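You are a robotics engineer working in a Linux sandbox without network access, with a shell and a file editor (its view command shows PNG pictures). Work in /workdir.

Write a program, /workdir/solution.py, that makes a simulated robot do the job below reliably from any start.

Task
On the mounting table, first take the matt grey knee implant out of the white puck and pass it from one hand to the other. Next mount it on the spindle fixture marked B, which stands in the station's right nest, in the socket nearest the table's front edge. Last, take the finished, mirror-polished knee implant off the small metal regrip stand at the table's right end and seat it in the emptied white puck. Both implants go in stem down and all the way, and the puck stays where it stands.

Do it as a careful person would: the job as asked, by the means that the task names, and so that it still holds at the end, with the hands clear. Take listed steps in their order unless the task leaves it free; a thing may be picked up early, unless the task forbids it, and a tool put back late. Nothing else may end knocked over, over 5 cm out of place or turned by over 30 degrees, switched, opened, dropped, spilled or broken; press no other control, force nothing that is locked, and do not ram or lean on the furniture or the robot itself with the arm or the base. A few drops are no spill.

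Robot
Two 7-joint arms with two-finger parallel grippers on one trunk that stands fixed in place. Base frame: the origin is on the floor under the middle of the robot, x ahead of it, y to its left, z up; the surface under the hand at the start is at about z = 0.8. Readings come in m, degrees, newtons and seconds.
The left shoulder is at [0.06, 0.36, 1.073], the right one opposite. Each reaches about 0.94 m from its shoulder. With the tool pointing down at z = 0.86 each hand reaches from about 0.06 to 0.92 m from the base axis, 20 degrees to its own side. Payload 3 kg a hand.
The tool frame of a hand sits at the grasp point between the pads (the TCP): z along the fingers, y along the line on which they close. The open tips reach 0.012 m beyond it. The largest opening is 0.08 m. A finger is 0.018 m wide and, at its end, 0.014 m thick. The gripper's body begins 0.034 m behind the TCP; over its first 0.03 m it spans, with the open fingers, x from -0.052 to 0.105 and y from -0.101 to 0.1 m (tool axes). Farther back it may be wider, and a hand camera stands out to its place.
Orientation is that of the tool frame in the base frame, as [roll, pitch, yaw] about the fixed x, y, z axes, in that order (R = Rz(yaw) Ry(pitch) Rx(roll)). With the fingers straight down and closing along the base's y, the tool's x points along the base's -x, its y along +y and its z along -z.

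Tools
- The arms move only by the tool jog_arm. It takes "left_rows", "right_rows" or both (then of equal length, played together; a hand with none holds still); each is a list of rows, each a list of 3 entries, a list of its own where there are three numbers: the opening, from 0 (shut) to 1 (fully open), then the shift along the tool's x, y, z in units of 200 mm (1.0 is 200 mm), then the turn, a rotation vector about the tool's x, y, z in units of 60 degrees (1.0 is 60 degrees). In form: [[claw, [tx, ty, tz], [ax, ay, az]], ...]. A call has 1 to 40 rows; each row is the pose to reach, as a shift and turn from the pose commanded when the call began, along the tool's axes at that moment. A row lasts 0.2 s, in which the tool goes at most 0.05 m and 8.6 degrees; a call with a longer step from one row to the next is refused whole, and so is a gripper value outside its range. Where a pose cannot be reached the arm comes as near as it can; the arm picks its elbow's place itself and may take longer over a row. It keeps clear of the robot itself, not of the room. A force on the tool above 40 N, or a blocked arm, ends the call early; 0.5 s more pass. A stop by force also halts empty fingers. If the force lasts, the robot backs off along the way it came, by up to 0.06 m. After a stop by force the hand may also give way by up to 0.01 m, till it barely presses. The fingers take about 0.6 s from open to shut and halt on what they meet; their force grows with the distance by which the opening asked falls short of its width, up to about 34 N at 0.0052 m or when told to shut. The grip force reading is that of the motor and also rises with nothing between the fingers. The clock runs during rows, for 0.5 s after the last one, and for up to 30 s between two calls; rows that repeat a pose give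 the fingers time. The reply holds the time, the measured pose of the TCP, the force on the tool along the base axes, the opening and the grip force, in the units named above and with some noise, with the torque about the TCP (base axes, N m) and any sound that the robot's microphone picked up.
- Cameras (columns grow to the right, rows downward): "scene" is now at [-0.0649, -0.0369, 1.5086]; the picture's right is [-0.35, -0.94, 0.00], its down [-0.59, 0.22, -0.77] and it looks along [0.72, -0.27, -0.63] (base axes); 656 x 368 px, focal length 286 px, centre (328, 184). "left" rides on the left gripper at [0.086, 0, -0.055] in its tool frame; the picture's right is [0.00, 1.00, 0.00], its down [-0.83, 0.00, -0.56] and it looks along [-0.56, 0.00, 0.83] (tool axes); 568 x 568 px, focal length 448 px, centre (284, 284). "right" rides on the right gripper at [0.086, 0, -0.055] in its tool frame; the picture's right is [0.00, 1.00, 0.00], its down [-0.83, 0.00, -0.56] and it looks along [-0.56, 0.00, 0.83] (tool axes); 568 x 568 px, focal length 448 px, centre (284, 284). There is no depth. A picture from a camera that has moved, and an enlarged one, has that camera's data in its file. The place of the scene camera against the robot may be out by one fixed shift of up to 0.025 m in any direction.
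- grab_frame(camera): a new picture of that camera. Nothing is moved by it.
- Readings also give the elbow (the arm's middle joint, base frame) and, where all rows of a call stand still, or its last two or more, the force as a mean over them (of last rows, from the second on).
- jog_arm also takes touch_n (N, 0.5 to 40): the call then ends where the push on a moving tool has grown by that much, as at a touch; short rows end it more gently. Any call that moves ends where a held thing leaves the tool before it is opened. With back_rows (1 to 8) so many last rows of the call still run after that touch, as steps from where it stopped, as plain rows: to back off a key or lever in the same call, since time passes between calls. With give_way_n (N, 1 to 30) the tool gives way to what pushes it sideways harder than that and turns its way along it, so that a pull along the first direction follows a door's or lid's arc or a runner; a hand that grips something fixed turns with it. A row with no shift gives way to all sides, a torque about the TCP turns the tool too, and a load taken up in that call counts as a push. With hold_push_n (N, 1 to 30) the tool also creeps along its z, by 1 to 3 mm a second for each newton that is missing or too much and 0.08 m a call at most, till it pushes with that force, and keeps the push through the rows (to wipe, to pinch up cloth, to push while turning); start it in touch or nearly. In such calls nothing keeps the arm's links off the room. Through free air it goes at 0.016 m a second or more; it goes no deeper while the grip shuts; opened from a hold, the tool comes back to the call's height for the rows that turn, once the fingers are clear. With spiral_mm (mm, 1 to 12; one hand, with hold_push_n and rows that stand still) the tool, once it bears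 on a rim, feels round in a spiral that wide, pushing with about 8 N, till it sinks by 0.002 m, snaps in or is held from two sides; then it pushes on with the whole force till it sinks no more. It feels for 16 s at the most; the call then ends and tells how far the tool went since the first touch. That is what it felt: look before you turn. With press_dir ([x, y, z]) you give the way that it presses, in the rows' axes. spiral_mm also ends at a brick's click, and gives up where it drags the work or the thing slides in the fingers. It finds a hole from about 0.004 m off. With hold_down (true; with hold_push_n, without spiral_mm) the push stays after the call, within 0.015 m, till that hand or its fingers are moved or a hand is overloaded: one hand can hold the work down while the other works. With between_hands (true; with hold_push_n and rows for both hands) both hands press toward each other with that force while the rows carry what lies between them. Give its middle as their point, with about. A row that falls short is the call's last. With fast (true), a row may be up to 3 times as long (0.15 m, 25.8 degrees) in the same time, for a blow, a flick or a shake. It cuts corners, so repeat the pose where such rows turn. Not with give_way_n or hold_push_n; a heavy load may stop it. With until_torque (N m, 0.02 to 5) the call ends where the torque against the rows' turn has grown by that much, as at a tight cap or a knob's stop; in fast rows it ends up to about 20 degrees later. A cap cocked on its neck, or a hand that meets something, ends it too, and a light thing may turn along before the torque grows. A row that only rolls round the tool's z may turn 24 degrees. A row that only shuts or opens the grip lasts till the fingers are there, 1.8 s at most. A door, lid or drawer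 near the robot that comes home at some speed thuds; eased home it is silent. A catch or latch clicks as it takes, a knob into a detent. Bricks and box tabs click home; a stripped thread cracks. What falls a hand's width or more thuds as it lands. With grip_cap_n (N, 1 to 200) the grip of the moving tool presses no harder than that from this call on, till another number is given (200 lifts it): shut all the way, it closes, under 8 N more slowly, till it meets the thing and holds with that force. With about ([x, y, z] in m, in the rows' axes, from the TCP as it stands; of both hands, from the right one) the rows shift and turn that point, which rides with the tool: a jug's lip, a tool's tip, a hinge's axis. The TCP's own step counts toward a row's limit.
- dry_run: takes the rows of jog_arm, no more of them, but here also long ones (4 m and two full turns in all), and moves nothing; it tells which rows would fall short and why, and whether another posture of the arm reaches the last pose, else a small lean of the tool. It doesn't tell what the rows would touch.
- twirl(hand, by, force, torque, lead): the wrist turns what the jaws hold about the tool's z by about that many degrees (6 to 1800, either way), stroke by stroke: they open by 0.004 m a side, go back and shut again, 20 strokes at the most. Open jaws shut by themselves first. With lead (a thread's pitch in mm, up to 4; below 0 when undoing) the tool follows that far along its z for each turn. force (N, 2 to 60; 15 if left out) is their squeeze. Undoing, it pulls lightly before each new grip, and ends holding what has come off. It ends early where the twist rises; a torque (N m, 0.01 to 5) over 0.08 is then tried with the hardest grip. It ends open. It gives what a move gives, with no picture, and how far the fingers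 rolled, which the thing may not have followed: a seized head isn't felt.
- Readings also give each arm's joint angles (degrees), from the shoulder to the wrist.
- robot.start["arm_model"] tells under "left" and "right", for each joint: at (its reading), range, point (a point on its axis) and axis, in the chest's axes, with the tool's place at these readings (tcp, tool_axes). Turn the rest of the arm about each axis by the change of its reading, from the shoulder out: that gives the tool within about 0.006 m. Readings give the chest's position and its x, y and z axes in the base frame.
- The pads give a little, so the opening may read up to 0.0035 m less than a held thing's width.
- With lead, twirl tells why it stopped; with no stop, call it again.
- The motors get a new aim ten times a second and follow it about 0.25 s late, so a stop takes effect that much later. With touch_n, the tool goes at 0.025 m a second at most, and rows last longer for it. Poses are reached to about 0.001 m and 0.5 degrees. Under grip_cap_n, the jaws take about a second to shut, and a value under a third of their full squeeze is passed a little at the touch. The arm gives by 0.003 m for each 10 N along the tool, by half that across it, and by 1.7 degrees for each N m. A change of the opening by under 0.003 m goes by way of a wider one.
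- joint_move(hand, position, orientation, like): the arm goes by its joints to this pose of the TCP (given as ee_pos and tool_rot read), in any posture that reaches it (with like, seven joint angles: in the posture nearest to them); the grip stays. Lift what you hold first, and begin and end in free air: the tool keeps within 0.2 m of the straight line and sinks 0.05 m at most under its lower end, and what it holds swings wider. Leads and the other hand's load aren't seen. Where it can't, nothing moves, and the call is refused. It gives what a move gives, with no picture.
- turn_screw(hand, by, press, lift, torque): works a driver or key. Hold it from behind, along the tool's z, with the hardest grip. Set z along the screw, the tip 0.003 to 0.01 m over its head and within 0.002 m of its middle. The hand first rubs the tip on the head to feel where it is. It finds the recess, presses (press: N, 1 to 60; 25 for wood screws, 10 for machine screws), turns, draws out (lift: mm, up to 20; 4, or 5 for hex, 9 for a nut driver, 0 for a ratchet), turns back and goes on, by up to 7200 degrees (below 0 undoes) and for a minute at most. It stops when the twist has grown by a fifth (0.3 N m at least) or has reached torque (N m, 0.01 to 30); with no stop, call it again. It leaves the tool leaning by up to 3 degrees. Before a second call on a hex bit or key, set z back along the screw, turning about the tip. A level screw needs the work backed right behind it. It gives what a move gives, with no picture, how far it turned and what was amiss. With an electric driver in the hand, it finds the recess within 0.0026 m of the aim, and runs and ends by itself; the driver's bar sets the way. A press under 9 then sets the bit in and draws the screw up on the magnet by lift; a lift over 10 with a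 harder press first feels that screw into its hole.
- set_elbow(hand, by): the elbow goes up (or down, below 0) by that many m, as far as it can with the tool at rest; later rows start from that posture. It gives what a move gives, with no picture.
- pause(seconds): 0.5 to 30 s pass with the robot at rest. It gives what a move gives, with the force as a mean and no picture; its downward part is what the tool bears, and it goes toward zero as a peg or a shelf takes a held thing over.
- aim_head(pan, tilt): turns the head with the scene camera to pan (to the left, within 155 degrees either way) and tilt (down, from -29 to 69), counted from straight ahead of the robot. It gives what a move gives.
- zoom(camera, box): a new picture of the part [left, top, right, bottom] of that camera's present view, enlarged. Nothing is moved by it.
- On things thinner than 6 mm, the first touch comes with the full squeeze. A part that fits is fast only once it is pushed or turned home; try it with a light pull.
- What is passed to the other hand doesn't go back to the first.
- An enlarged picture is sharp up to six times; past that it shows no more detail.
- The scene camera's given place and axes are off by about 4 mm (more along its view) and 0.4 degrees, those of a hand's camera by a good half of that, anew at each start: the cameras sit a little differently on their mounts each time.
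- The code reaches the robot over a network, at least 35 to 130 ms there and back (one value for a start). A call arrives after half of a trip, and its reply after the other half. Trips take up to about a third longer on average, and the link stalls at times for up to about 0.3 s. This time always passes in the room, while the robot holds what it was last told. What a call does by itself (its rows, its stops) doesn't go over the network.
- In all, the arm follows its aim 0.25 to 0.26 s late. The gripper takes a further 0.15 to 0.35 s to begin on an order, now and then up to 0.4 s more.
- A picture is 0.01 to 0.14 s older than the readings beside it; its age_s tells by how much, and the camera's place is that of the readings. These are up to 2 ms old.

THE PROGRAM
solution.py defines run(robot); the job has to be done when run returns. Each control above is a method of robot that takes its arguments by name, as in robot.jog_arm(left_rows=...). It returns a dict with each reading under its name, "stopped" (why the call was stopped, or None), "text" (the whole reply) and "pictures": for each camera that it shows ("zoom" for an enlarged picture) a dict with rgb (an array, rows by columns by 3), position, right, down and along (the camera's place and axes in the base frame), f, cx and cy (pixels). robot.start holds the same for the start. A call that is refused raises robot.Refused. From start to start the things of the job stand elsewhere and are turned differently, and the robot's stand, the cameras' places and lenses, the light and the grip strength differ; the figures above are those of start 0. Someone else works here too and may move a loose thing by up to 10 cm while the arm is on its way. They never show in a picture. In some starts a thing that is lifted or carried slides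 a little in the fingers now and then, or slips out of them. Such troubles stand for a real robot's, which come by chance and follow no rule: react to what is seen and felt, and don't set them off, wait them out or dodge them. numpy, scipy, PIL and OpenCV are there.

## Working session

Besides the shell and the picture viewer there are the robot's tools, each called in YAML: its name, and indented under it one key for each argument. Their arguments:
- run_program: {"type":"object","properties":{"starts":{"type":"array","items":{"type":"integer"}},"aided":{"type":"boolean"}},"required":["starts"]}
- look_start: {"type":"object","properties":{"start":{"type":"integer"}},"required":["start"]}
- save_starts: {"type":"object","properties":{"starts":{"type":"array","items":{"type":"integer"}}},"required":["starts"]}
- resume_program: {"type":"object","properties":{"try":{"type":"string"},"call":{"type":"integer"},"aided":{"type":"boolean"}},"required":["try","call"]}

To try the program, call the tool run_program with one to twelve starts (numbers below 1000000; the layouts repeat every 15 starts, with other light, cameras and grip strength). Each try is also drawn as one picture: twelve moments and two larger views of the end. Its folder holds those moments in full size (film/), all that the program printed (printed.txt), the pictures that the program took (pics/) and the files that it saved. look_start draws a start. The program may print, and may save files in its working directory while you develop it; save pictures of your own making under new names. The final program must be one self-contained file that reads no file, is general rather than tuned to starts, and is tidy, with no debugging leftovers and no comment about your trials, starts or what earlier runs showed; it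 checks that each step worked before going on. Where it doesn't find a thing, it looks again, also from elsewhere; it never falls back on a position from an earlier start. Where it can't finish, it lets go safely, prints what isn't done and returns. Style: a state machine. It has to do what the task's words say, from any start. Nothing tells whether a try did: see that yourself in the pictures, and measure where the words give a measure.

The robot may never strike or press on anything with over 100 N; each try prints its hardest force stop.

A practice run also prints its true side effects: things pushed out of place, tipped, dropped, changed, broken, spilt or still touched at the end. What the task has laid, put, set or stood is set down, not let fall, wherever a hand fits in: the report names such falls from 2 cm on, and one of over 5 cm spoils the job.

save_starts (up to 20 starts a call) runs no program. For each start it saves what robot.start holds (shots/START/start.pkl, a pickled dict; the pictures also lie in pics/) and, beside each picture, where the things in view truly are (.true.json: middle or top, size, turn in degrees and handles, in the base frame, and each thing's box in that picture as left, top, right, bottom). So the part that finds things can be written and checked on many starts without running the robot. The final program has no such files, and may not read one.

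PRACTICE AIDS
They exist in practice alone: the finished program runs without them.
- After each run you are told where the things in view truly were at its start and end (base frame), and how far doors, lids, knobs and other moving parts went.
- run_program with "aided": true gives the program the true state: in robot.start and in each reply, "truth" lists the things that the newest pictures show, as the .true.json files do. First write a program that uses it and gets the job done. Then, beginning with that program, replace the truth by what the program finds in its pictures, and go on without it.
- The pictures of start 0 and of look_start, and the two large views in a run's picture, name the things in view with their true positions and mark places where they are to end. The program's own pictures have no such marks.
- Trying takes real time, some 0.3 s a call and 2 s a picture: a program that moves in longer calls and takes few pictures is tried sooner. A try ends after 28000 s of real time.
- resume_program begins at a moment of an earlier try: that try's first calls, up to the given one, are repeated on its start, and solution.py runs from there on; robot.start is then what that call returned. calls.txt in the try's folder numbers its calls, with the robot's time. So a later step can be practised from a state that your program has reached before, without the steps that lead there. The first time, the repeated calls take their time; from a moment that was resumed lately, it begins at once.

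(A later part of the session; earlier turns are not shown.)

```bash
cd /workdir; ls; cat build.sh; wc -l src/*.py; cat src/e_job.py
```

```text
bench.py
build.sh
chain.py
cyc.sh
edit.py
final_v1.py
fitlib.py
k2.py
kin.py
kin_test.py
log.txt
mont.py
pics
reach.py
resume.py
runs
shots
show.py
slips.py
solution.py
src
src_bak2
start0
summ.py
t1.py
t10.py
t11.py
t12.py
t13.py
t2.py
t3.py
t4.py
t5.py
t6.py
t7.py
t8.py
t9.py
tmp
util.py
vt.py
x1.py
x2.py
x3.py
x4.py
x5.py
x6.py
xcommon.py
xlib.py
zs.py
#!/bin/bash
cd /workdir; cat src/[a-e]_*.py > solution.py
[ "$1" = dev ] && cat src/z_dev.py >> solution.py
[ -n "$2" ] && cat $2 >> solution.py
python3 -c "import solution" && wc -l solution.py
   88 src/a_head.py
  213 src/b_models.py
  137 src/c_vision.py
  191 src/d_robot.py
  517 src/e_job.py
   71 src/z_dev.py
 1217 total


# ------------------------------------------------------------------ the job

# Where to search: the middle of a level square, at the height of the thing's origin, and its reach.
STATION_AREA = np.array([0.85, 0.0, 1.03]), 0.3
PUCK_AREA = np.array([0.55, -0.3, 0.82]), 0.3
STAND_AREA = np.array([0.65, -0.65, 0.99]), 0.25
HEAD_AIMS = (-15, 38), (-30, 42), (-2, 34), (-20, 30)
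ALL_YAWS = range(0, 360, 15)

# The least share of a model's outline that has to show: for faint things, in general, and close up.
FAINT_FIT, GOOD_FIT, CLOSE_FIT = 0.24, 0.3, 0.38

PARKING = {"left": Pose(np.array([0.35, 0.42, 1.25]), tool_axes(180)),
           "right": Pose(np.array([0.42, -0.45, 1.3]), tool_axes(180))}
TRAVEL_HEIGHT = 1.18

# The hook: heights of the TCP over the stem's tip, the openings round the implant, and the squeeze.
HOOK_ENTRY, HOOK_HANG = 58 * MM, 63 * MM
HOOK_WIDE, HOOK_LOOSE, HOOK_FORCE = 74 * MM, 48 * MM, 6

# The stem grip: height of the TCP over the stem's tip, the hand's tilt, and the opening that passes a socket.
STEM_HOLD, STEM_TILT, ROUND_SOCKET = 27 * MM, 85, 31 * MM

# The points on which the two ends of an implant's shell bear, in its own frame,
# and the point of the left fingers on which the near one lies, in the tool frame.
SHELL_ENDS = np.array([[0, -21.5, 35], [0, 27, 46]]) * MM
SHELL_REST = np.array([-8, 0, -21]) * MM

# Caps on the squeeze: one that only guides the stem, and one that is no cap.
SLACK_FORCE, FULL_FORCE = 1, 200

# Joint angles of the left arm with its hand level.
LEVEL_POSTURE = 110, 45, -75, 118, -130, 25, -178


def confirm(model, views, guesses, shift, spin, what, screens=(), least=GOOD_FIT, long_shots=()):
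    """The exact pose of a thing that should be near one of some poses; shift is in mm.

    A fit far from the first guess counts only if it is clearly better than the near one.
    The long shots are further guesses, tried only if no fit is close.
    """
    def fitted(poses, doubt=1.0, rounds=16):
        return ranked(refine(model, views, pose, np.multiply(shift, doubt * MM), np.multiply(spin, doubt), screens,
                             rounds=rounds) for pose in poses)

    near, far = fitted(guesses[:1], 0.35)[0], fitted(guesses)[0]
    fit = far if far.score > near.score + 0.025 else near
    if fit.score < CLOSE_FIT:
        hopefuls = fitted(long_shots, rounds=4)[:5]
        fit = ranked([fit] + fitted(hopeful.pose for hopeful in hopefuls))[0]
    require(fit.score > least, f"{what} is not seen where it was expected")
    return fit.pose


def best_of(fits, what, least=GOOD_FIT):
    require(fits and fits[0].score > least, f"{what} was not found")
    return fits[0].pose


class Job:
    """A state machine: each state is a method that returns the next one."""

    def __init__(self, robot):
        self.rig = Rig(robot)
        self.left, self.right = Hand(self.rig, "left"), Hand(self.rig, "right")
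        self.fixture = self.socket = self.puck = self.stand = self.implant = None
        self.attempt = 0
        self.undone = ["passing the matt implant to the other hand", "mounting the matt implant on fixture B",
                       "seating the polished implant in the puck"]

    def run(self):
        # After trouble a state is tried again, unless another one is named here.
        after = {Trouble: {self.hook_matt: self.find_matt, self.hook_polished: self.find_polished,
                           self.insert_matt: self.bring_matt, self.set_upright: self.bring_matt,
                           self.insert_polished: self.bring_polished},
                 Slipped: {self.bring_matt: self.set_upright, self.insert_matt: self.set_upright},
                 Lost: {self.lift_matt: self.find_matt, self.hand_over: self.find_matt,
                        self.bring_matt: self.give_up, self.insert_matt: self.check_matt,
                        self.lift_polished: self.find_polished, self.bring_polished: self.find_polished,
                        self.insert_polished: self.check_polished}}
        failures = Counter()
        state = self.prepare
        while state:
            self.attempt = failures[state]
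            try:
                state = state()
            except Trouble as trouble:
                print(f"{state.__name__}: {trouble}")
                failures[state] += 1
                if failures[state] < trouble.attempts:
                    state = after[type(trouble)].get(state, state)
                else:
                    state = None if state in (self.give_up, self.finish) else self.give_up
        print("Not done: " + "; ".join(self.undone) if self.undone else "The job is done.")

    # Finding things

    def stow(self, hand):
        hand.fly(PARKING[hand.side].shifted(np.array([-0.02, 0, 0.02]) * self.attempt), TRAVEL_HEIGHT)

    def overview(self):
        """A view of the whole table, with the right hand out of the way."""
        self.stow(self.right)
        return [self.rig.look_round(*HEAD_AIMS[self.attempt])]

    def close_views(self, target, azimuths, tilt, distance, size=None):
        """Views of a target by the right hand, from somewhat different sides at each attempt."""
        views = []
        for azimuth in azimuths:
            pose = self.right.viewpoint(target, azimuth - 9 * self.attempt, tilt, distance)
            self.right.fly(pose, 0 if views else min(self.right.pose.p[2], TRAVEL_HEIGHT))
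            views.append(self.right.look(target, size) if size else self.right.look())
        return views

    def puck_views(self, puck):
        return self.close_views(puck.p + 0.03 * UP, (275, 345), 5, 0.28)

    def prepare(self):
        for hand in (self.left, self.right):
            self.stow(hand)
            hand.calibrate()
        return self.find_fixture

    def find_fixture(self):
        views = self.overview()
        fits = search(STATION, views, *STATION_AREA, 0.012, rise=0.005, spin=3)
        # A fit that is one nest off must not gain from having its empty half outside the picture.
        fits = ranked(Fit(fit.pose, fit.score * views[0].share_of(STATION, fit.pose)) for fit in fits)
        rough = best_of(fits, "the station")
        rivals = [fit.score for fit in fits if np.linalg.norm(fit.pose.p - rough.p) > 0.1]
        require(fits[0].score > 1.15 * max(rivals, default=0), "the station's two nests can't be told apart")
        views = self.close_views(rough.place(SOCKETS[0]), (205, 252), 30, 0.32, 0.24)
        fits = search(FIXTURE, views, rough.p, 0.05, 0.003, range(-60, 60, 8), rise=0.004, spin=4)
        self.fixture = best_of(fits, "fixture B")
        self.socket = upright(min(self.fixture.place(SOCKETS), key=lambda p: p[0]))
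        return self.ready_left

    def find_matt(self):
        fits = search(FULL_PUCK, self.overview(), *PUCK_AREA, 0.008, ALL_YAWS[::3], rise=0.005, spin=15)
        rough = best_of(fits, "the puck with the matt implant")
        views = self.puck_views(rough)
        self.puck = best_of(search(PUCK, views, rough.p, 0.13, 0.004, rise=0.004), "the puck")
        fits = search(IMPLANT, views, self.puck.p, 0.006, 0.003, ALL_YAWS, rise=0.002, spin=8,
                      screens=[(PUCK, self.puck)])
        self.implant = best_of(fits, "the matt implant")
        return self.hook_matt

    def find_polished(self):
        fits = search(STAND, self.overview(), *STAND_AREA, 0.008, rise=0.005, spin=3)
        rough = best_of(fits, "the regrip stand")
        views = self.close_views(rough.p + 0.02 * UP, (215, 160, 105), 15, 0.26)
        fits = search(STAND, views, rough.p, 0.05, 0.004, rise=0.004, spin=3)
        self.stand = best_of(fits, "the regrip stand", FAINT_FIT)
        fits = search(IMPLANT, views, self.stand.place([-0.02, 0, 0]), 0.06, 0.003, ALL_YAWS,
                      rise=0.003, spin=8, screens=[(STAND, self.stand)], keep=10)
        self.implant = best_of(fits, "the polished implant")
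        return self.hook_polished

    # Picking up with the right hand

    def hook(self, holder, what):
        """Close the pads under the implant's top plate, so that it hangs on them."""
        hand = self.right

        def across(height):
            return Pose(self.implant.place(HOOK_ENTRY * UP) + height * UP, tool_axes(self.implant.yaw + side))

        def measure(doubt):
            self.implant = confirm(IMPLANT, [hand.look()], [self.implant], (doubt, doubt, 0.5), (1, 1, doubt),
                                   what, [holder], CLOSE_FIT)

        # The camera is on the notch's side if the wrist allows.
        side = 90
        if abs(hand.winding(across(0)) - 180) > 152:
            side = -90
        hand.opening = HOOK_WIDE
        hand.fly(across(0.06), self.implant.p[2] + 0.19)
        measure(3)
        try:
            hand.follow([across(0.04)])
            require(hand.follow([across(0)], 0.005, touch=5), f"the fingers touched something on the way to {what}")
            measure(2)
            hand.centre(across(0))
            hand.grip(HOOK_LOOSE)
            hand.shift(0.01 * UP, 0.003)
            hand.grip(0.0, HOOK_FORCE)
            require(36 * MM < hand.gap < 52 * MM, f"the fingers did not close round {what}")
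        except Trouble:
            hand.grip(HOOK_WIDE)
            hand.shift(0.07 * UP)
            raise
        hand.load = hand.pose.inverse() @ upright(hand.pose.p - HOOK_HANG * UP, self.implant.yaw)

    def hanging(self, view, what, screens=()):
        """Measure how the implant hangs in the right hand."""
        hand = self.right
        implant = confirm(IMPLANT, [view], hand.held_poses(what), (1, 2, 2), (5, 1.5, 2), what, screens)
        hand.load = hand.pose.inverse() @ implant
        return implant

    def lift(self, holder, what):
        """Draw the stem out of its holder, and see that the implant has come along."""
        hand = self.right
        hand.shift((self.implant.p[2] + 0.118 + 0.01 * self.attempt - hand.pose.p[2]) * UP, 0.01)
        self.hanging(hand.look(), what, [holder])

    def hook_matt(self):
        self.hook((PUCK, self.puck), "the matt implant")
        return self.lift_matt

    def lift_matt(self):
        self.lift((PUCK, self.puck), "the matt implant")
        return self.hand_over

    def hook_polished(self):
        self.hook((STAND, self.stand), "the polished implant")
        return self.lift_polished

    def lift_polished(self):
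        self.lift((STAND, self.stand), "the polished implant")
        return self.bring_polished

    # Letting a stem into a socket

    def feed(self, hand, measure, over):
        """Get the stem's tip in; over(height) is the hand's pose for the tip over the socket's floor.

        The arm's scatter is about as large as the stem's play, and a push on the rim would lever the
        implant over. So the tip comes down very lightly, and at a touch it is lifted and aimed anew.
        """
        for n in range(14):
            aside = 0.12 * MM * n * heading(137 * n)
            hand.follow([over(SOCKET_DEPTH + 6 * MM)], 0.01)
            measure()
            way = [over(SOCKET_DEPTH + height * MM).shifted(aside) for height in (3.5, -4.5)]
            if hand.follow(way, 0.5 * MM, touch=1.5):
                return
        hand.shift(0.015 * UP, 0.01)
        raise Trouble("the stem does not find the socket")

    def seated(self, holder):
        """Poses that the implant may have taken in a holder after it was let go."""
        return [upright(holder.p, self.implant.yaw + by) for by in (0, -15, 15)]

    # Passing the matt implant on and mounting it

    @property
    def front(self):
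        """The azimuth from which the left hand comes to the socket."""
        return float(np.clip(172 + 120 * self.socket.p[1], 160, 185))

    def stem_pose(self, tip, back=0.0):
        return Pose(tip + STEM_HOLD * UP + (2 * MM + back) * heading(self.front), tool_axes(self.front, STEM_TILT))

    @property
    def meeting(self):
        """Where the stem's tip is at the handover."""
        return self.socket.p + 0.17 * heading(self.front)

    @property
    def offer(self):
        return Pose(self.meeting + HOOK_HANG * UP, tool_axes(self.front + 180))

    @property
    def waiting(self):
        return self.stem_pose(self.meeting + 0.06 * heading(self.front - 90), back=0.09)

    def ready_left(self):
        """The left arm swings into its posture while nothing is near it."""
        self.stow(self.right)
        self.left.repose(self.waiting, LEVEL_POSTURE)
        return self.find_matt

    def hand_over(self):
        right = self.right
        if gap_between(right.pose, self.offer)[0] > 0.01:
            right.fly(self.offer.shifted([0, -0.18, 0]), self.offer.p[2])
            right.follow([self.offer])
        self.take_stem(self.hanging(right.look(), "the matt implant"))
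        right.release()
        del self.undone[0]
        return self.clear_right

    def take_stem(self, implant):
        hand = self.left
        tip = implant.place(STEM_HOLD * UP) - STEM_HOLD * UP
        try:
            hand.opening = 0.04
            hand.follow([self.stem_pose(tip, back=0.09), self.stem_pose(tip, back=0.045)])
            require(hand.follow([self.stem_pose(tip)], 0.005, touch=4), "the left fingers touched something")
            hand.centre(self.stem_pose(tip))
            hand.grip(0.0)
            require(8 * MM < hand.gap < 15 * MM, "the left fingers did not close on the stem")
        except Trouble:
            hand.grip(0.04)
            hand.follow([self.stem_pose(tip, back=0.09)])
            raise
        hand.load = hand.pose.inverse() @ implant

    def clear_right(self):
        self.right.follow([self.offer.shifted(0.055 * UP)], 0.02)
        self.right.follow([self.offer.shifted([-0.02, -0.2, 0.08])])
        return self.watch_socket

    def watch_socket(self):
        """The right hand turns, then leans out to see the socket from the side."""
        hand, azimuth = self.right, self.front + 84 - 6 * self.attempt
        hand.fly(Pose(self.offer.p + [-0.02, -0.2, 0.08], tool_axes(azimuth)))
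        hand.follow([hand.viewpoint(self.socket.p + 0.04 * UP, azimuth, 37, 0.3)])
        return self.bring_matt

    def see_matt(self, guesses, shift, spin, long_shots=()):
        """Measure the matt implant and the socket in the same views of both hands' cameras."""
        views = [self.left.look(), self.right.look(guesses[0].p + 0.025 * UP, 0.16)]
        fingers = [(FINGERS, self.left.pose)] if self.left.holding else []
        implant = confirm(IMPLANT, views, guesses, shift, spin, "the matt implant",
                          [(FIXTURE, self.fixture)] + fingers, long_shots=long_shots)
        self.socket = confirm(SOCKET, views, [self.socket], (1, 1, 0.7), (0, 0, 0), "the socket",
                              [(IMPLANT, implant)] + fingers, FAINT_FIT)
        return implant

    @property
    def tipping(self):
        """How far the held implant's head has tipped away from the left hand."""
        stem = self.left.load.R[:, 2]
        return float(np.degrees(np.arctan2(stem[2], -stem[0])))

    @property
    def shell_ends(self):
        """The ends of the held implant's shell: the one near the left palm, and the far one."""
        return sorted(SHELL_ENDS, key=lambda end: self.left.swung(-self.tipping).place(end)[2])

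    def rolled(self, tipping, rest):
        """The left hand's load at a tipping, with its near end at a point of the tool frame."""
        axes = self.left.swung(tipping - self.tipping).R
        return Pose(rest - axes @ self.shell_ends[0], axes)

    def entered(self, implant):
        miss = implant.p - self.socket.p
        return np.hypot(*miss[:2]) < 3 * MM and miss[2] < SOCKET_DEPTH - 7 * MM

    def see_held_matt(self):
        hand = self.left
        guesses = hand.held_poses("the matt implant")
        toppled = [hand.pose @ self.rolled(tipping, SHELL_REST + [0, 0, ahead * MM])
                   for tipping in range(5, 100, 10) for ahead in range(-7, 25, 7)]
        implant = self.implant = self.see_matt(guesses, (2, 4, 4), (6, 1.5, 5), toppled)
        hand.load = hand.pose.inverse() @ implant
        if self.tipping > 6 and not self.entered(implant):
            raise Slipped("the matt implant has tipped over in the fingers")
        return implant

    def over_socket(self, height):
        return self.left.carrying(self.socket.p + height * UP, self.front, (75, 92))

    def hover(self, goal):
        """Go over a pose, at a height where the implant clears the socket however it lies in the fingers."""
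        height = self.socket.p[2] + SOCKET_DEPTH + STEM_HOLD + 16 * MM
        self.left.follow([Pose(np.r_[pose.p[:2], height], pose.R) for pose in (self.left.pose, goal)], 0.03)

    def bring_matt(self):
        self.hover(self.stem_pose(self.socket.p, back=0.01))
        self.see_held_matt()
        return self.insert_matt

    def set_upright(self):
        """With the shell's far end on the socket's rim and a slack grip, the hand sinks till the stem is down."""
        hand, axes = self.left, tool_axes(self.front, 90)
        near_end, far_end = self.shell_ends
        rests = np.linspace(hand.load.place(near_end), SHELL_REST, 16)
        loads = list(map(self.rolled, np.linspace(self.tipping, -1, 16), rests))
        # The way of the rim's middle in the tool frame; it keeps ahead of the fingertips as they pass.
        way = np.array([load.place(far_end) for load in loads])
        way[:, 2] = np.maximum(way[:, 2], np.interp(way[:, 0], [12 * MM, 34 * MM], [25.5 * MM, 0]))
        arc = [Pose(self.socket.p + SOCKET_DEPTH * UP - axes @ rim, axes) for rim in way]
        self.hover(arc[0])
        hand.follow(arc[:1], 0.002, touch=3)
        hand.grip(0.0, SLACK_FORCE)
        try:
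            hand.follow(arc, 0.002, touch=8)
        finally:
            hand.grip(0.0, FULL_FORCE)
        hand.load = loads[-1]
        return self.bring_matt

    def insert_matt(self):
        """The stem goes in until the fingers are just over the rim; opened round it, they lower the shell the rest."""
        hand = self.left
        self.feed(hand, self.see_held_matt, self.over_socket)
        free_length = (hand.pose.p - hand.pose.place(hand.load.p))[2] - 12 * MM
        hand.follow([self.over_socket(max(SOCKET_DEPTH - free_length, 2 * MM))], 0.003, touch=6)
        implant = self.see_held_matt()
        require(self.entered(implant), "the stem did not enter the socket")
        hand.grip(ROUND_SOCKET)
        hand.shift((self.socket.p[2] - implant.p[2] - 3 * MM) * UP, 0.002, touch=5)
        hand.release()
        return self.check_matt

    def see_mounted_matt(self):
        self.left.follow([self.stem_pose(self.socket.p + 0.01 * UP, back=0.07 + 0.01 * self.attempt)], 0.015)
        return self.see_matt(self.seated(self.socket), (2, 2, 4), (3, 3, 6))

    def straighten(self):
        """The socket's play lets the implant lean to its heavy side; the shut fingers tip it back."""
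        hand, level = self.left, self.socket.p + (Shell.AXIS - STEM_HOLD) * UP
        before, against = (self.stem_pose(level, back) for back in (46 * MM, 34 * MM))
        hand.grip(0.0)
        hand.follow([before], 0.01)
        hand.follow([against], 0.5 * MM, touch=1.5)
        hand.follow([before], 0.5 * MM)
        hand.release()

    def check_matt(self):
        implant = self.see_mounted_matt()
        if implant.lean > 2.5:
            self.straighten()
            implant = self.see_mounted_matt()
        require(np.linalg.norm(implant.p - self.socket.p) < 3 * MM, "the matt implant is not all the way in")
        del self.undone[0]
        return self.clear_left

    def clear_left(self):
        self.left.follow([self.stem_pose(self.meeting), self.waiting])
        return self.find_polished

    # Seating the polished implant

    def over_puck(self, height):
        return self.right.carrying(self.puck.p + height * UP, 120, (-20, 20))

    def see_held_polished(self):
        view = self.right.look()
        implant = self.implant = self.hanging(view, "the polished implant", [(PUCK, self.puck)])
        self.puck = confirm(PUCK, [view], [self.puck], (3, 3, 2), (0, 0, 0), "the puck", [(IMPLANT, implant)])
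        return implant

    def bring_polished(self):
        hand = self.right
        aside = ((0, 0), (0.08, 0), (0, -0.06), (0, 0.06))[self.attempt]
        lookout = self.over_puck(0.17).shifted([*aside, 0])
        hand.fly(lookout, TRAVEL_HEIGHT if hand.pose.p[2] > lookout.p[2] + 0.02 else lookout.p[2])
        view = hand.look()
        screens = [(IMPLANT, self.hanging(view, "the polished implant"))]
        self.puck = best_of(search(PUCK, [view], self.puck.p, 0.13, 0.004, screens=screens), "the puck")
        hand.follow([self.over_puck(0.1), self.over_puck(SOCKET_DEPTH + 15 * MM)], 0.03)
        return self.insert_polished

    def insert_polished(self):
        hand = self.right
        self.feed(hand, self.see_held_polished, self.over_puck)
        for _ in range(4):
            hand.follow([self.over_puck(-2 * MM)], 1.5 * MM, touch=2.5)
            miss = self.see_held_polished().p - self.puck.p
            require(np.hypot(*miss[:2]) < 4 * MM and miss[2] < SOCKET_DEPTH - 3 * MM, "the stem did not enter the puck")
            if miss[2] < 3 * MM:
                break
        hand.release()
        return self.check_polished

    def check_polished(self):
        self.right.follow([Pose(self.puck.p + 0.14 * UP, self.right.pose.R)], 0.015)
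        views = self.puck_views(self.puck)
        fits = search(PUCK, views, self.puck.p, 0.13, 0.004, rise=0.004, screens=[(IMPLANT, self.implant)])
        self.puck = best_of(fits, "the puck")
        implant = confirm(IMPLANT, views, self.seated(self.puck), (2, 2, 4), (3, 3, 6),
                          "the polished implant", [(PUCK, self.puck)])
        require(np.linalg.norm(implant.p - self.puck.p) < 3 * MM, "the polished implant is not all the way in")
        del self.undone[0]
        return self.finish

    # Ending

    def finish(self):
        self.stow(self.right)

    def give_up(self):
        """Lay what a hand still holds on the table, and get clear."""
        left, right = self.left, self.right
        if left.holding or not right.holding:
            right.release()
            self.stow(right)
        if left.pose.lean < 120:
            left.shift(0.03 * UP if left.holding else 0.05 * heading(self.front))
            left.follow([self.waiting])
        if left.holding:
            self.lay_down_left()
        if right.holding:
            self.lay_down_right()

    @property
    def bare_table(self):
        """A place at the station's front right corner, where an implant has room to roll."""
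        return np.r_[self.socket.p[:2] + [-0.27, -0.13], self.puck.p[2] - 0.02]

    def lay_down_left(self):
        """The implant comes down on its stem's tip, leaning away from the table's edge."""
        hand, above = self.left, Pose(self.bare_table + 0.08 * UP, tool_axes(self.front, 50))
        hand.follow([above])
        hand.shift(-0.06 * UP, 0.003, touch=10)
        hand.release()
        hand.follow([above, self.waiting])

    def lay_down_right(self):
        """The hanging implant is tipped over its stem's tip, onto its back."""
        hand, spot, axes = self.right, self.bare_table, tool_axes(270)
        hand.fly(Pose(spot + 0.1 * UP, axes), 1.1)
        back = (hand.pose @ hand.load).yaw - 90
        arc = [Pose(spot + HOOK_HANG * heading(back, elevation), axes) for elevation in range(90, 25, -10)]
        hand.follow(arc, 0.004, touch=10)
        hand.release()
        self.stow(hand)


def run(robot):
    Job(robot).run()
```

```bash
cd /workdir; cat src/a_head.py src/b_models.py src/c_vision.py
```

```text
"""Mount the matt knee implant on fixture B and seat the polished one in the white puck.

The right hand hooks its pads under an implant's top plate, so that the implant hangs on
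them. The left hand takes the matt implant over by its stem and mounts it from the front.
Things are found by laying the outlines of simple 3-D models over the pictures' edges.
Lengths are in metres and angles in degrees, in the base frame unless stated otherwise.
"""
from collections import Counter, namedtuple
from itertools import combinations, product

import cv2
import numpy as np
from scipy.spatial.transform import Rotation

MM = 0.001
UP = np.array([0.0, 0.0, 1.0])


# ------------------------------------------------------------------ geometry

def unit(v):
    v = np.asarray(v, float)
    return v / (np.linalg.norm(v, axis=-1, keepdims=True) + 1e-12)


def turn(vector):
    """Rotation matrix of a rotation vector given in degrees."""
    return Rotation.from_rotvec(vector, degrees=True).as_matrix()


def turn_of(matrix):
    """Rotation vector, in degrees, of a rotation matrix."""
    return Rotation.from_matrix(matrix).as_rotvec(degrees=True)


def heading(azimuth, elevation=0.0):
    a, e = np.radians([azimuth, elevation])
    return np.array([np.cos(a) * np.cos(e), np.sin(a) * np.cos(e), np.sin(e)])


def azimuth_of(v):
    return float(np.degrees(np.arctan2(v[1], v[0])))


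def wrap(angle):
    return (angle + 180.0) % 360.0 - 180.0


class Pose(namedtuple("Pose", "p R")):
    """A frame: its origin p and its axes, the columns of R."""

    def __matmul__(self, other):
        return Pose(self.p + self.R @ other.p, self.R @ other.R)

    def inverse(self):
        return Pose(-self.R.T @ self.p, self.R.T)

    def place(self, points):
        return np.asarray(points) @ self.R.T + self.p

    def local(self, points):
        return (np.asarray(points) - self.p) @ self.R

    def shifted(self, by):
        return Pose(self.p + by, self.R)

    @property
    def yaw(self):
        return azimuth_of(self.R[:, 0])

    @property
    def lean(self):
        return float(np.degrees(np.arccos(np.clip(self.R[2, 2], -1, 1))))


def upright(p, yaw=0.0):
    return Pose(np.array(p, float), turn(UP * yaw))


def gap_between(a, b):
    """Distance and angle between two poses."""
    return np.linalg.norm(a.p - b.p), np.linalg.norm(turn_of(a.R.T @ b.R))


def tool_axes(azimuth, tilt=0.0):
    """Axes of a hand that comes from an azimuth, tilted from the vertical, camera outermost."""
    z, x = -heading(azimuth, 90 - tilt), heading(azimuth, -tilt)
    return np.column_stack([x, np.cross(z, x), z])


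# ------------------------------------------------------------------ models
# A part gives its edges as seen from an eye (points and directions), and tells which
# points lie inside it, so that hidden edges can be left out.

class Turned:
    """An upright turned part: (radius, height) pairs in mm, from the bottom up."""

    def __init__(self, profile, rings=(), at=(0, 0), step=2.0):
        self.r, self.z = np.array(profile, float).T * MM
        self.at = np.array([*at, 0]) * MM
        self.sides = np.arange(self.z[0] + step * MM / 2, self.z[-1], step * MM)
        points, along = [np.zeros((0, 3))], [np.zeros((0, 3))]
        for r, z in rings:
            a = np.linspace(0, 2 * np.pi, max(16, int(2 * np.pi * r / step)), endpoint=False)
            points.append(np.column_stack([r * np.cos(a), r * np.sin(a), z + 0 * a]) * MM)
            along.append(np.column_stack([-np.sin(a), np.cos(a), 0 * a]))
        self.rings = np.vstack(points), np.vstack(along)

    def edges(self, eye):
        eye = eye - self.at
        z = self.sides
        r = np.interp(z, self.z, self.r)
        slope = (np.interp(z + 1e-5, self.z, self.r) - r) / 1e-5
        cosine = (r + slope * (eye[2] - z)) / np.hypot(eye[0], eye[1])
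        seen = np.abs(cosine) < 0.95
        points, along = [self.rings[0]], [self.rings[1]]
        for side in (-1, 1):
            a = np.arctan2(eye[1], eye[0]) + side * np.arccos(cosine[seen])
            out = np.column_stack([np.cos(a), np.sin(a), 0 * a])
            points.append(out * r[seen, None] + UP * z[seen, None])
            along.append(out * slope[seen, None] + UP)
        return np.vstack(points) + self.at, np.vstack(along)

    def holds(self, p):
        p = p - self.at
        limit = np.interp(p[..., 2], self.z, self.r, left=0, right=0)
        return np.hypot(p[..., 0], p[..., 1]) < limit - 0.2 * MM


class Wire:
    """Edges that are always in view: a line through corners given in mm."""

    def __init__(self, corners, step=1.0):
        corners = np.array(corners, float)
        points, along = [], []
        for a, b in zip(corners, corners[1:]):
            count = max(1, round(np.linalg.norm(b - a) / step))
            points += [a + (b - a) * (i + 0.5) / count for i in range(count)]
            along += [b - a] * count
        self.line = np.array(points) * MM, np.array(along)

    def edges(self, eye):
        return self.line

    def holds(self, p):
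        return np.zeros(p.shape[:-1], bool)


class Box:
    """A box between two corners given in mm."""

    def __init__(self, low, high, step=5.0):
        self.low, self.high = np.array([low, high]) * MM
        corners = list(product(*zip(low, high)))
        lines = [Wire(pair, step).line for pair in combinations(corners, 2) if np.sum(np.equal(*pair)) == 2]
        self.lines = tuple(map(np.vstack, zip(*lines)))

    def edges(self, eye):
        return self.lines

    def holds(self, p):
        return np.all((p > self.low + 0.2 * MM) & (p < self.high - 0.2 * MM), -1)


class Shell:
    """The implant's C-shaped shell: two mirrored bands swept round a level axis.

    The origin is the stem's tip, z runs up the stem and y points to the notch. Each row
    gives, at an angle from the top, the band's inner and outer radius and the x of its
    inner and outer side. The crown is how far the outside falls short, against x. In mm.
    """

    AXIS = 48.7 * MM
    ROWS = np.array([
        [-121.6, 23.9, 26.6, -6.0, 15.4],
        [-117.2, 23.4, 28.4, -6.0, 19.6],
        [-110.5, 23.1, 28.4, -6.0, 24.8],
        [-100.0, 21.6, 28.7, -6.0, 28.3],
        [-85.0, 21.4, 28.7, -6.0, 30.2],
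        [-68.0, 22.6, 28.7, -6.0, 30.2],
        [-57.0, 20.8, 28.8, -6.0, 30.2],
        [-45.0, 20.5, 28.8, -6.0, 30.2],
        [-34.0, 20.8, 28.8, -6.0, 30.2],
        [-24.0, 21.6, 28.9, -6.0, 30.2],
        [-12.0, 20.1, 29.0, -6.0, 30.2],
        [0.0, 19.8, 29.1, -6.0, 30.2],
        [13.0, 20.3, 28.9, -5.3, 30.2],
        [17.0, 20.9, 28.7, 3.9, 30.2],
        [24.0, 21.7, 28.5, 7.2, 30.1],
        [34.0, 20.6, 28.5, 8.4, 30.1],
        [45.0, 20.2, 28.4, 8.4, 30.1],
        [57.0, 20.6, 28.4, 8.4, 30.0],
        [68.0, 22.3, 28.4, 8.4, 29.9],
        [84.0, 21.2, 28.4, 8.6, 29.9],
        [94.6, 21.5, 28.0, 9.5, 28.7],
        [104.4, 22.4, 26.4, 13.2, 24.7],
    ])
    CROWN = np.array([[0, 3, 7, 11, 16, 22, 30], [1.6, 1.5, 0.95, 0.5, 0, -0.2, 0.5]]) * MM
    SQUARENESS = 11.5, 3.2

    def __init__(self):
        knots = self.ROWS[:, 0]
        angle = np.interp(np.arange(3 * len(knots) - 2) / 3, np.arange(len(knots)), knots)[:, None]
        inner, outer, left, right = self.band(angle)
        over, under = np.cos(np.linspace(0, np.pi, 37)), np.linspace(-1, 1, 13)[1:-1]
        x = (left + right + (right - left) * np.r_[over, under]) / 2
        rise = np.r_[(1 - np.abs(over) ** self.SQUARENESS[0]) ** (1 / self.SQUARENESS[1]), 0 * under]
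        r, a = inner + (outer - np.interp(np.abs(x), *self.CROWN) - inner) * rise, np.radians(angle)
        grid = np.stack([x, r * np.sin(a), self.AXIS + r * np.cos(a)], -1)
        normal = np.cross(np.gradient(grid, axis=0), np.roll(grid, -1, 1) - np.roll(grid, 1, 1))
        self.grids = [(grid * m, unit(normal) * m) for m in ([1, 1, 1], [-1, 1, 1])]

    def band(self, angle):
        return [np.interp(angle, self.ROWS[:, 0], column) * MM for column in self.ROWS.T[1:]]

    def edges(self, eye):
        points, along = [], []
        for grid, normal in self.grids:
            facing = np.sum(normal * unit(eye - grid), -1)
            for axis in (0, 1):
                next_grid, next_normal, next_facing = (np.roll(v, -1, axis) for v in (grid, normal, facing))
                rim = facing * next_facing < 0
                rim[-1] &= axis == 1
                share = (facing[rim] / (facing[rim] - next_facing[rim]))[:, None]
                p = grid[rim] + share * (next_grid[rim] - grid[rim])
                points.append(p)
                along.append(np.cross(normal[rim] + share * (next_normal[rim] - normal[rim]), eye - p))
            for end in (grid[0], grid[-1]):
                points.append(end)
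                along.append(np.roll(end, -1, 0) - np.roll(end, 1, 0))
        points, along = np.vstack(points), np.vstack(along)
        spread = np.unique(np.floor(points / (2 * MM)) @ [1, 1e2, 1e4], return_index=True)[1]
        return points[spread], along[spread]

    def holds(self, p):
        x, y, z = np.abs(p[..., 0]), p[..., 1], p[..., 2] - self.AXIS
        angle = np.degrees(np.arctan2(y, z))
        inner, outer, left, right = self.band(angle)
        across = np.abs(2 * x - left - right) / (right - left)
        rise = (np.hypot(y, z) - inner) / (outer - np.interp(x, *self.CROWN) - inner)
        within = (angle > self.ROWS[0, 0]) & (angle < self.ROWS[-1, 0]) & (rise > 0.04)
        return within & (across ** self.SQUARENESS[0] + np.abs(rise) ** self.SQUARENESS[1] < 0.93)


class Model:
    """Parts that make up a thing; depth is how far one of them can lie behind another."""

    def __init__(self, parts, depth, middle):
        self.parts = parts
        self.steps = np.geomspace(1 * MM, depth, 30)[:, None]
        self.middle = UP * middle

    def holds(self, p):
        return np.any([part.holds(p) for part in self.parts], axis=0)

    def edges(self, pose, eye, screens=()):
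        """Edges seen from the eye, in the model's frame. Screens: (model, pose) that may hide them."""
        eye = pose.local(eye)
        points, along = map(np.vstack, zip(*(part.edges(eye) for part in self.parts)))
        sight = unit(eye - points)[:, None]
        hidden = self.holds(points[:, None] + sight * self.steps).any(1)
        for model, place in screens:
            line = points[:, None] + sight * np.arange(1, 60)[:, None] * 2.5 * MM
            hidden |= model.holds(place.local(pose.place(line))).any(1)
        return points[~hidden], unit(along[~hidden])


def pads(gap):
    """The outline of the two pads as the hand's own camera sees it, in the tool frame."""
    outline = np.array([
        (8.75, 8.1, -5.3), (8.75, 9.2, -5.2), (8.75, 9.2, 8.85), (8.0, 9.3, 10.4), (7.2, 0, 11.05),
        (5.4, 0, 12.15), (2.2, 0, 12.4), (1.7, 0, 10.4), (-2.6, 0, 12.5), (-7.0, 0, 11.55),
        (-8.75, 0, 6.05), (-5.5, 0, 1.7), (-8.75, 0, 1.35), (-8.75, 0, -4.95), (-8.75, 8.2, -5.2),
        (8.75, 8.1, -5.3)]) + [0, gap / MM / 2, 0]
    return Model([Wire(outline), Wire(outline * [1, -1, 1])], 0.01, 0)


# The origin of an implant is its stem's tip, that of a holder the floor of its socket.
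SOCKET_DEPTH = 26 * MM
TIP = (4.5, 0), (6, 1.5)
IMPLANT = Model([Shell(), Turned([*TIP, (6, 58), (9, 69)]), Turned(TIP, rings=TIP, step=0.8)], 0.07, 0.055)
PUCK = Model([Turned([(46, -20), (46, -1.5), (44.5, 0), (16, 0.1), (16, 25), (15, 26)],
                     rings=[(46, -18.5), (46, -1.5), (15.3, 25.8), (7.8, 26)])], 0.09, 0.01)
FULL_PUCK = Model(PUCK.parts + IMPLANT.parts, 0.09, 0.03)
STAND = Model([Box((-74, -41, -19), (31, 36, 0)), Box((-72, -36, -175), (15, 31, -19), 8),
               Box((-120, -82, -190), (80, 77, -175), 8), Turned([(12, 0), (12, 26)])], 0.25, -0.05)

# A fixture's origin is on its spindle, level with the floors of its three sockets.
SOCKETS = np.array([55 * MM * heading(a) for a in (180, 60, -60)])
TUBE = [(12, -30), (12, -2), (12.5, -1.9), (12.5, 24.8), (11.5, 25.8)], [(12.5, -2), (12, 25.6), (7.4, 25.8)]
SOCKET = Model([Turned(*TUBE)], 0.04, 0.01)
FIXTURE = Model([Turned(*TUBE, at=at[:2] / MM) for at in SOCKETS] + [Turned([(14, -10), (14, 90)], step=4)],
                0.12, 0.01)

# The station has two nests with a spindle each; its origin is that of the right one's fixture.
STATION = Model([Turned([(81, -115), (81, -31), (14, -30.9), (14, 150), (41, 150.1), (41, 255)],
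                        rings=[(81, -31), (41, 150)], at=(0, y), step=8) for y in (0, 320)], 0.2, 0.05)

# The fingers round a stem, in the tool frame; they only serve to hide what is behind them.
FINGERS = Model([Box((-9, 5.8, -6), (9, 20, 12)), Box((-9, -20, -6), (9, -5.8, 12)),
                 Box((-10, 14, -34), (10, 28, -6)), Box((-10, -28, -34), (10, -14, -6))], 0.05, 0)


# ------------------------------------------------------------------ vision

Fit = namedtuple("Fit", "pose score")


class View:
    """A picture, the pose of its camera (axes: right, down, along) and its edges."""

    def __init__(self, picture, offset=(0, 0, 0)):
        axes = np.column_stack([picture[k] for k in ("right", "down", "along")])
        axes = Rotation.from_matrix(axes).as_matrix()
        self.camera = Pose(np.array(picture["position"]) + axes @ offset, axes)
        self.f = picture["f"]
        self.centre = np.array([picture["cx"], picture["cy"]]) - 0.5
        grey = np.sqrt(np.asarray(picture["rgb"], np.float32).mean(2) + 8)
        self.size = np.array(grey.shape[::-1])
        smooth = cv2.GaussianBlur(grey, (0, 0), 0.9)
        gx, gy = (cv2.Scharr(smooth, cv2.CV_32F, *d) / 32 for d in ((1, 0), (0, 1)))
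        steep = np.hypot(gx, gy) + 1e-9
        gx, gy = gx / steep, gy / steep
        u, v = np.meshgrid(*(np.arange(n, dtype=np.float32) for n in self.size))
        ahead, behind = (cv2.remap(steep, u + s * gx, v + s * gy, cv2.INTER_LINEAR) for s in (1, -1))
        faint = 0.04 + 1.5 * np.percentile(steep, 30)
        weight = (steep >= ahead) * (steep > behind) * steep ** 2 / (steep ** 2 + faint ** 2)
        # Directions are kept with doubled angles: an edge counts whichever side is the brighter.
        self.edges = np.dstack([weight * (gx * gx - gy * gy), weight * 2 * gx * gy]).astype(np.float32)
        self.fields = {}

    def field(self, blur):
        """The edges, spread over some pixels; 1 on a clean edge."""
        level = round(2 * np.log2(max(blur, 1.0)))
        if level not in self.fields:
            blur = 2 ** (level / 2)
            field = cv2.GaussianBlur(self.edges, (0, 0), blur) * np.float32(2.5 * blur)
            self.fields[level] = field / (1 + np.sum(field ** 2, 2, keepdims=True) ** 2 / 2) ** 0.25
        return self.fields[level]

    def project(self, points):
        p = self.camera.local(points)
        return self.centre + self.f * p[..., :2] / np.maximum(p[..., 2:], 0.01)

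    def shows(self, points, margin=0):
        uv = self.project(points)
        return np.all((uv > margin) & (uv < self.size - 1 - margin), -1)

    def share_of(self, model, pose):
        """How much of a model's outline lies within the picture."""
        return self.shows(pose.place(model.edges(pose, self.camera.p)[0])).mean()

    def agreement(self, points, along, blur):
        """How well edges (candidates x points x 3) lie on the picture's; blur is in metres."""
        middle = points[len(points) // 2]
        du, dv = unit(self.project(middle + along * MM) - self.project(middle)).T
        distance = np.linalg.norm(middle.mean(0) - self.camera.p)
        found = cv2.remap(self.field(blur * self.f / distance), self.project(points).astype(np.float32),
                          None, cv2.INTER_LINEAR)
        return found.reshape(len(points), -1) @ np.column_stack([dv * dv - du * du, -2 * du * dv]).ravel()


def scan(model, views, middle, reach, step, yaws=(0,), keep=6):
    """The best upright places of a model on a level grid round a middle."""
    tile = 0.3 * min(np.linalg.norm(view.camera.p - middle) for view in views)
    count = int(np.ceil(2 * reach / tile))
    ticks = np.array_split(np.arange(-reach, reach + step / 2, step), count)
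    found = []
    for xs in ticks:
        for ys in ticks:
            shifts = np.stack(np.meshgrid(xs, ys, [0]), -1).reshape(-1, 3)
            centre = shifts.mean(0)
            for yaw in yaws:
                pose = upright(middle + centre, yaw)
                score = np.zeros(len(shifts))
                for view in views:
                    points, along = model.edges(pose, view.camera.p)
                    few = slice(None, None, 1 + len(points) // 120)
                    moved = pose.place(points[few]) + (shifts - centre)[:, None]
                    score += view.agreement(moved, along[few] @ pose.R.T, step / 2) / moved.shape[1]
                found += [(score[i], middle + shifts[i], yaw) for i in np.argsort(-score)[:8]]
    best = []
    for _, p, yaw in sorted(found, key=lambda f: -f[0]):
        if not any(np.linalg.norm(p - b.p) < 3 * step and abs(wrap(yaw - b.yaw)) < 25 for b in best):
            best.append(upright(p, yaw))
        if len(best) == keep:
            break
    return best


def refine(model, views, pose, shift, spin, screens=(), blur=None, rounds=12):
    """Fit a model near a pose by sampling ever more narrowly.

    shift and spin are the expected errors along and about the model's own axes.
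    """
    random = np.random.default_rng(0)
    prior = np.r_[shift, spin].astype(float)
    mean, spread = np.zeros(6), np.diag(prior ** 2)
    blur = blur or 0.5 * max(shift)

    def varied(changes):
        rotations = turn(changes[:, 3:])
        places = changes[:, :3] + model.middle - rotations @ model.middle
        return pose.place(places), pose.R @ rotations

    def rate(changes, outlines, width):
        places, rotations = varied(changes)
        total = np.zeros(len(changes))
        for view, points, along in outlines:
            moved = points @ rotations.transpose(0, 2, 1) + places[:, None]
            total += view.agreement(moved, along, width) / max(len(points), 30)
        return total / len(views)

    for i in range(rounds):
        if i % 4 == 0:
            now = Pose(*(v[0] for v in varied(mean[None])))
            outlines = []
            for view in views:
                points, along = model.edges(now, view.camera.p, screens)
                seen = view.shows(now.place(points), 3)
                if seen.any():
                    outlines.append((view, points[seen], along[seen] @ now.R.T))
        changes = random.multivariate_normal(mean, spread, 150, method="eigh")
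        stray = np.sum((changes / (prior + 1e-9)) ** 2, 1)
        best = changes[np.argsort(0.002 * stray - rate(changes, outlines, blur * 0.75 ** i))[:20]]
        spread = 0.35 * spread + 0.65 * (best - mean).T @ (best - mean) / len(best)
        mean = best.mean(0)
    return Fit(Pose(*(v[0] for v in varied(mean[None]))), float(rate(mean[None], outlines, 0)[0]))


def ranked(fits):
    return sorted(fits, key=lambda fit: -fit.score)


def search(model, views, middle, reach, step, yaws=(0,), rise=0.0, spin=0.0, screens=(), keep=6):
    """Fits of an upright model round a middle, the best first; rise is the doubt about its height."""
    return ranked(refine(model, views, pose, (step, step, rise), (0, 0, spin), screens, step / 2)
                  for pose in scan(model, views, middle, reach, step, yaws, keep))
```

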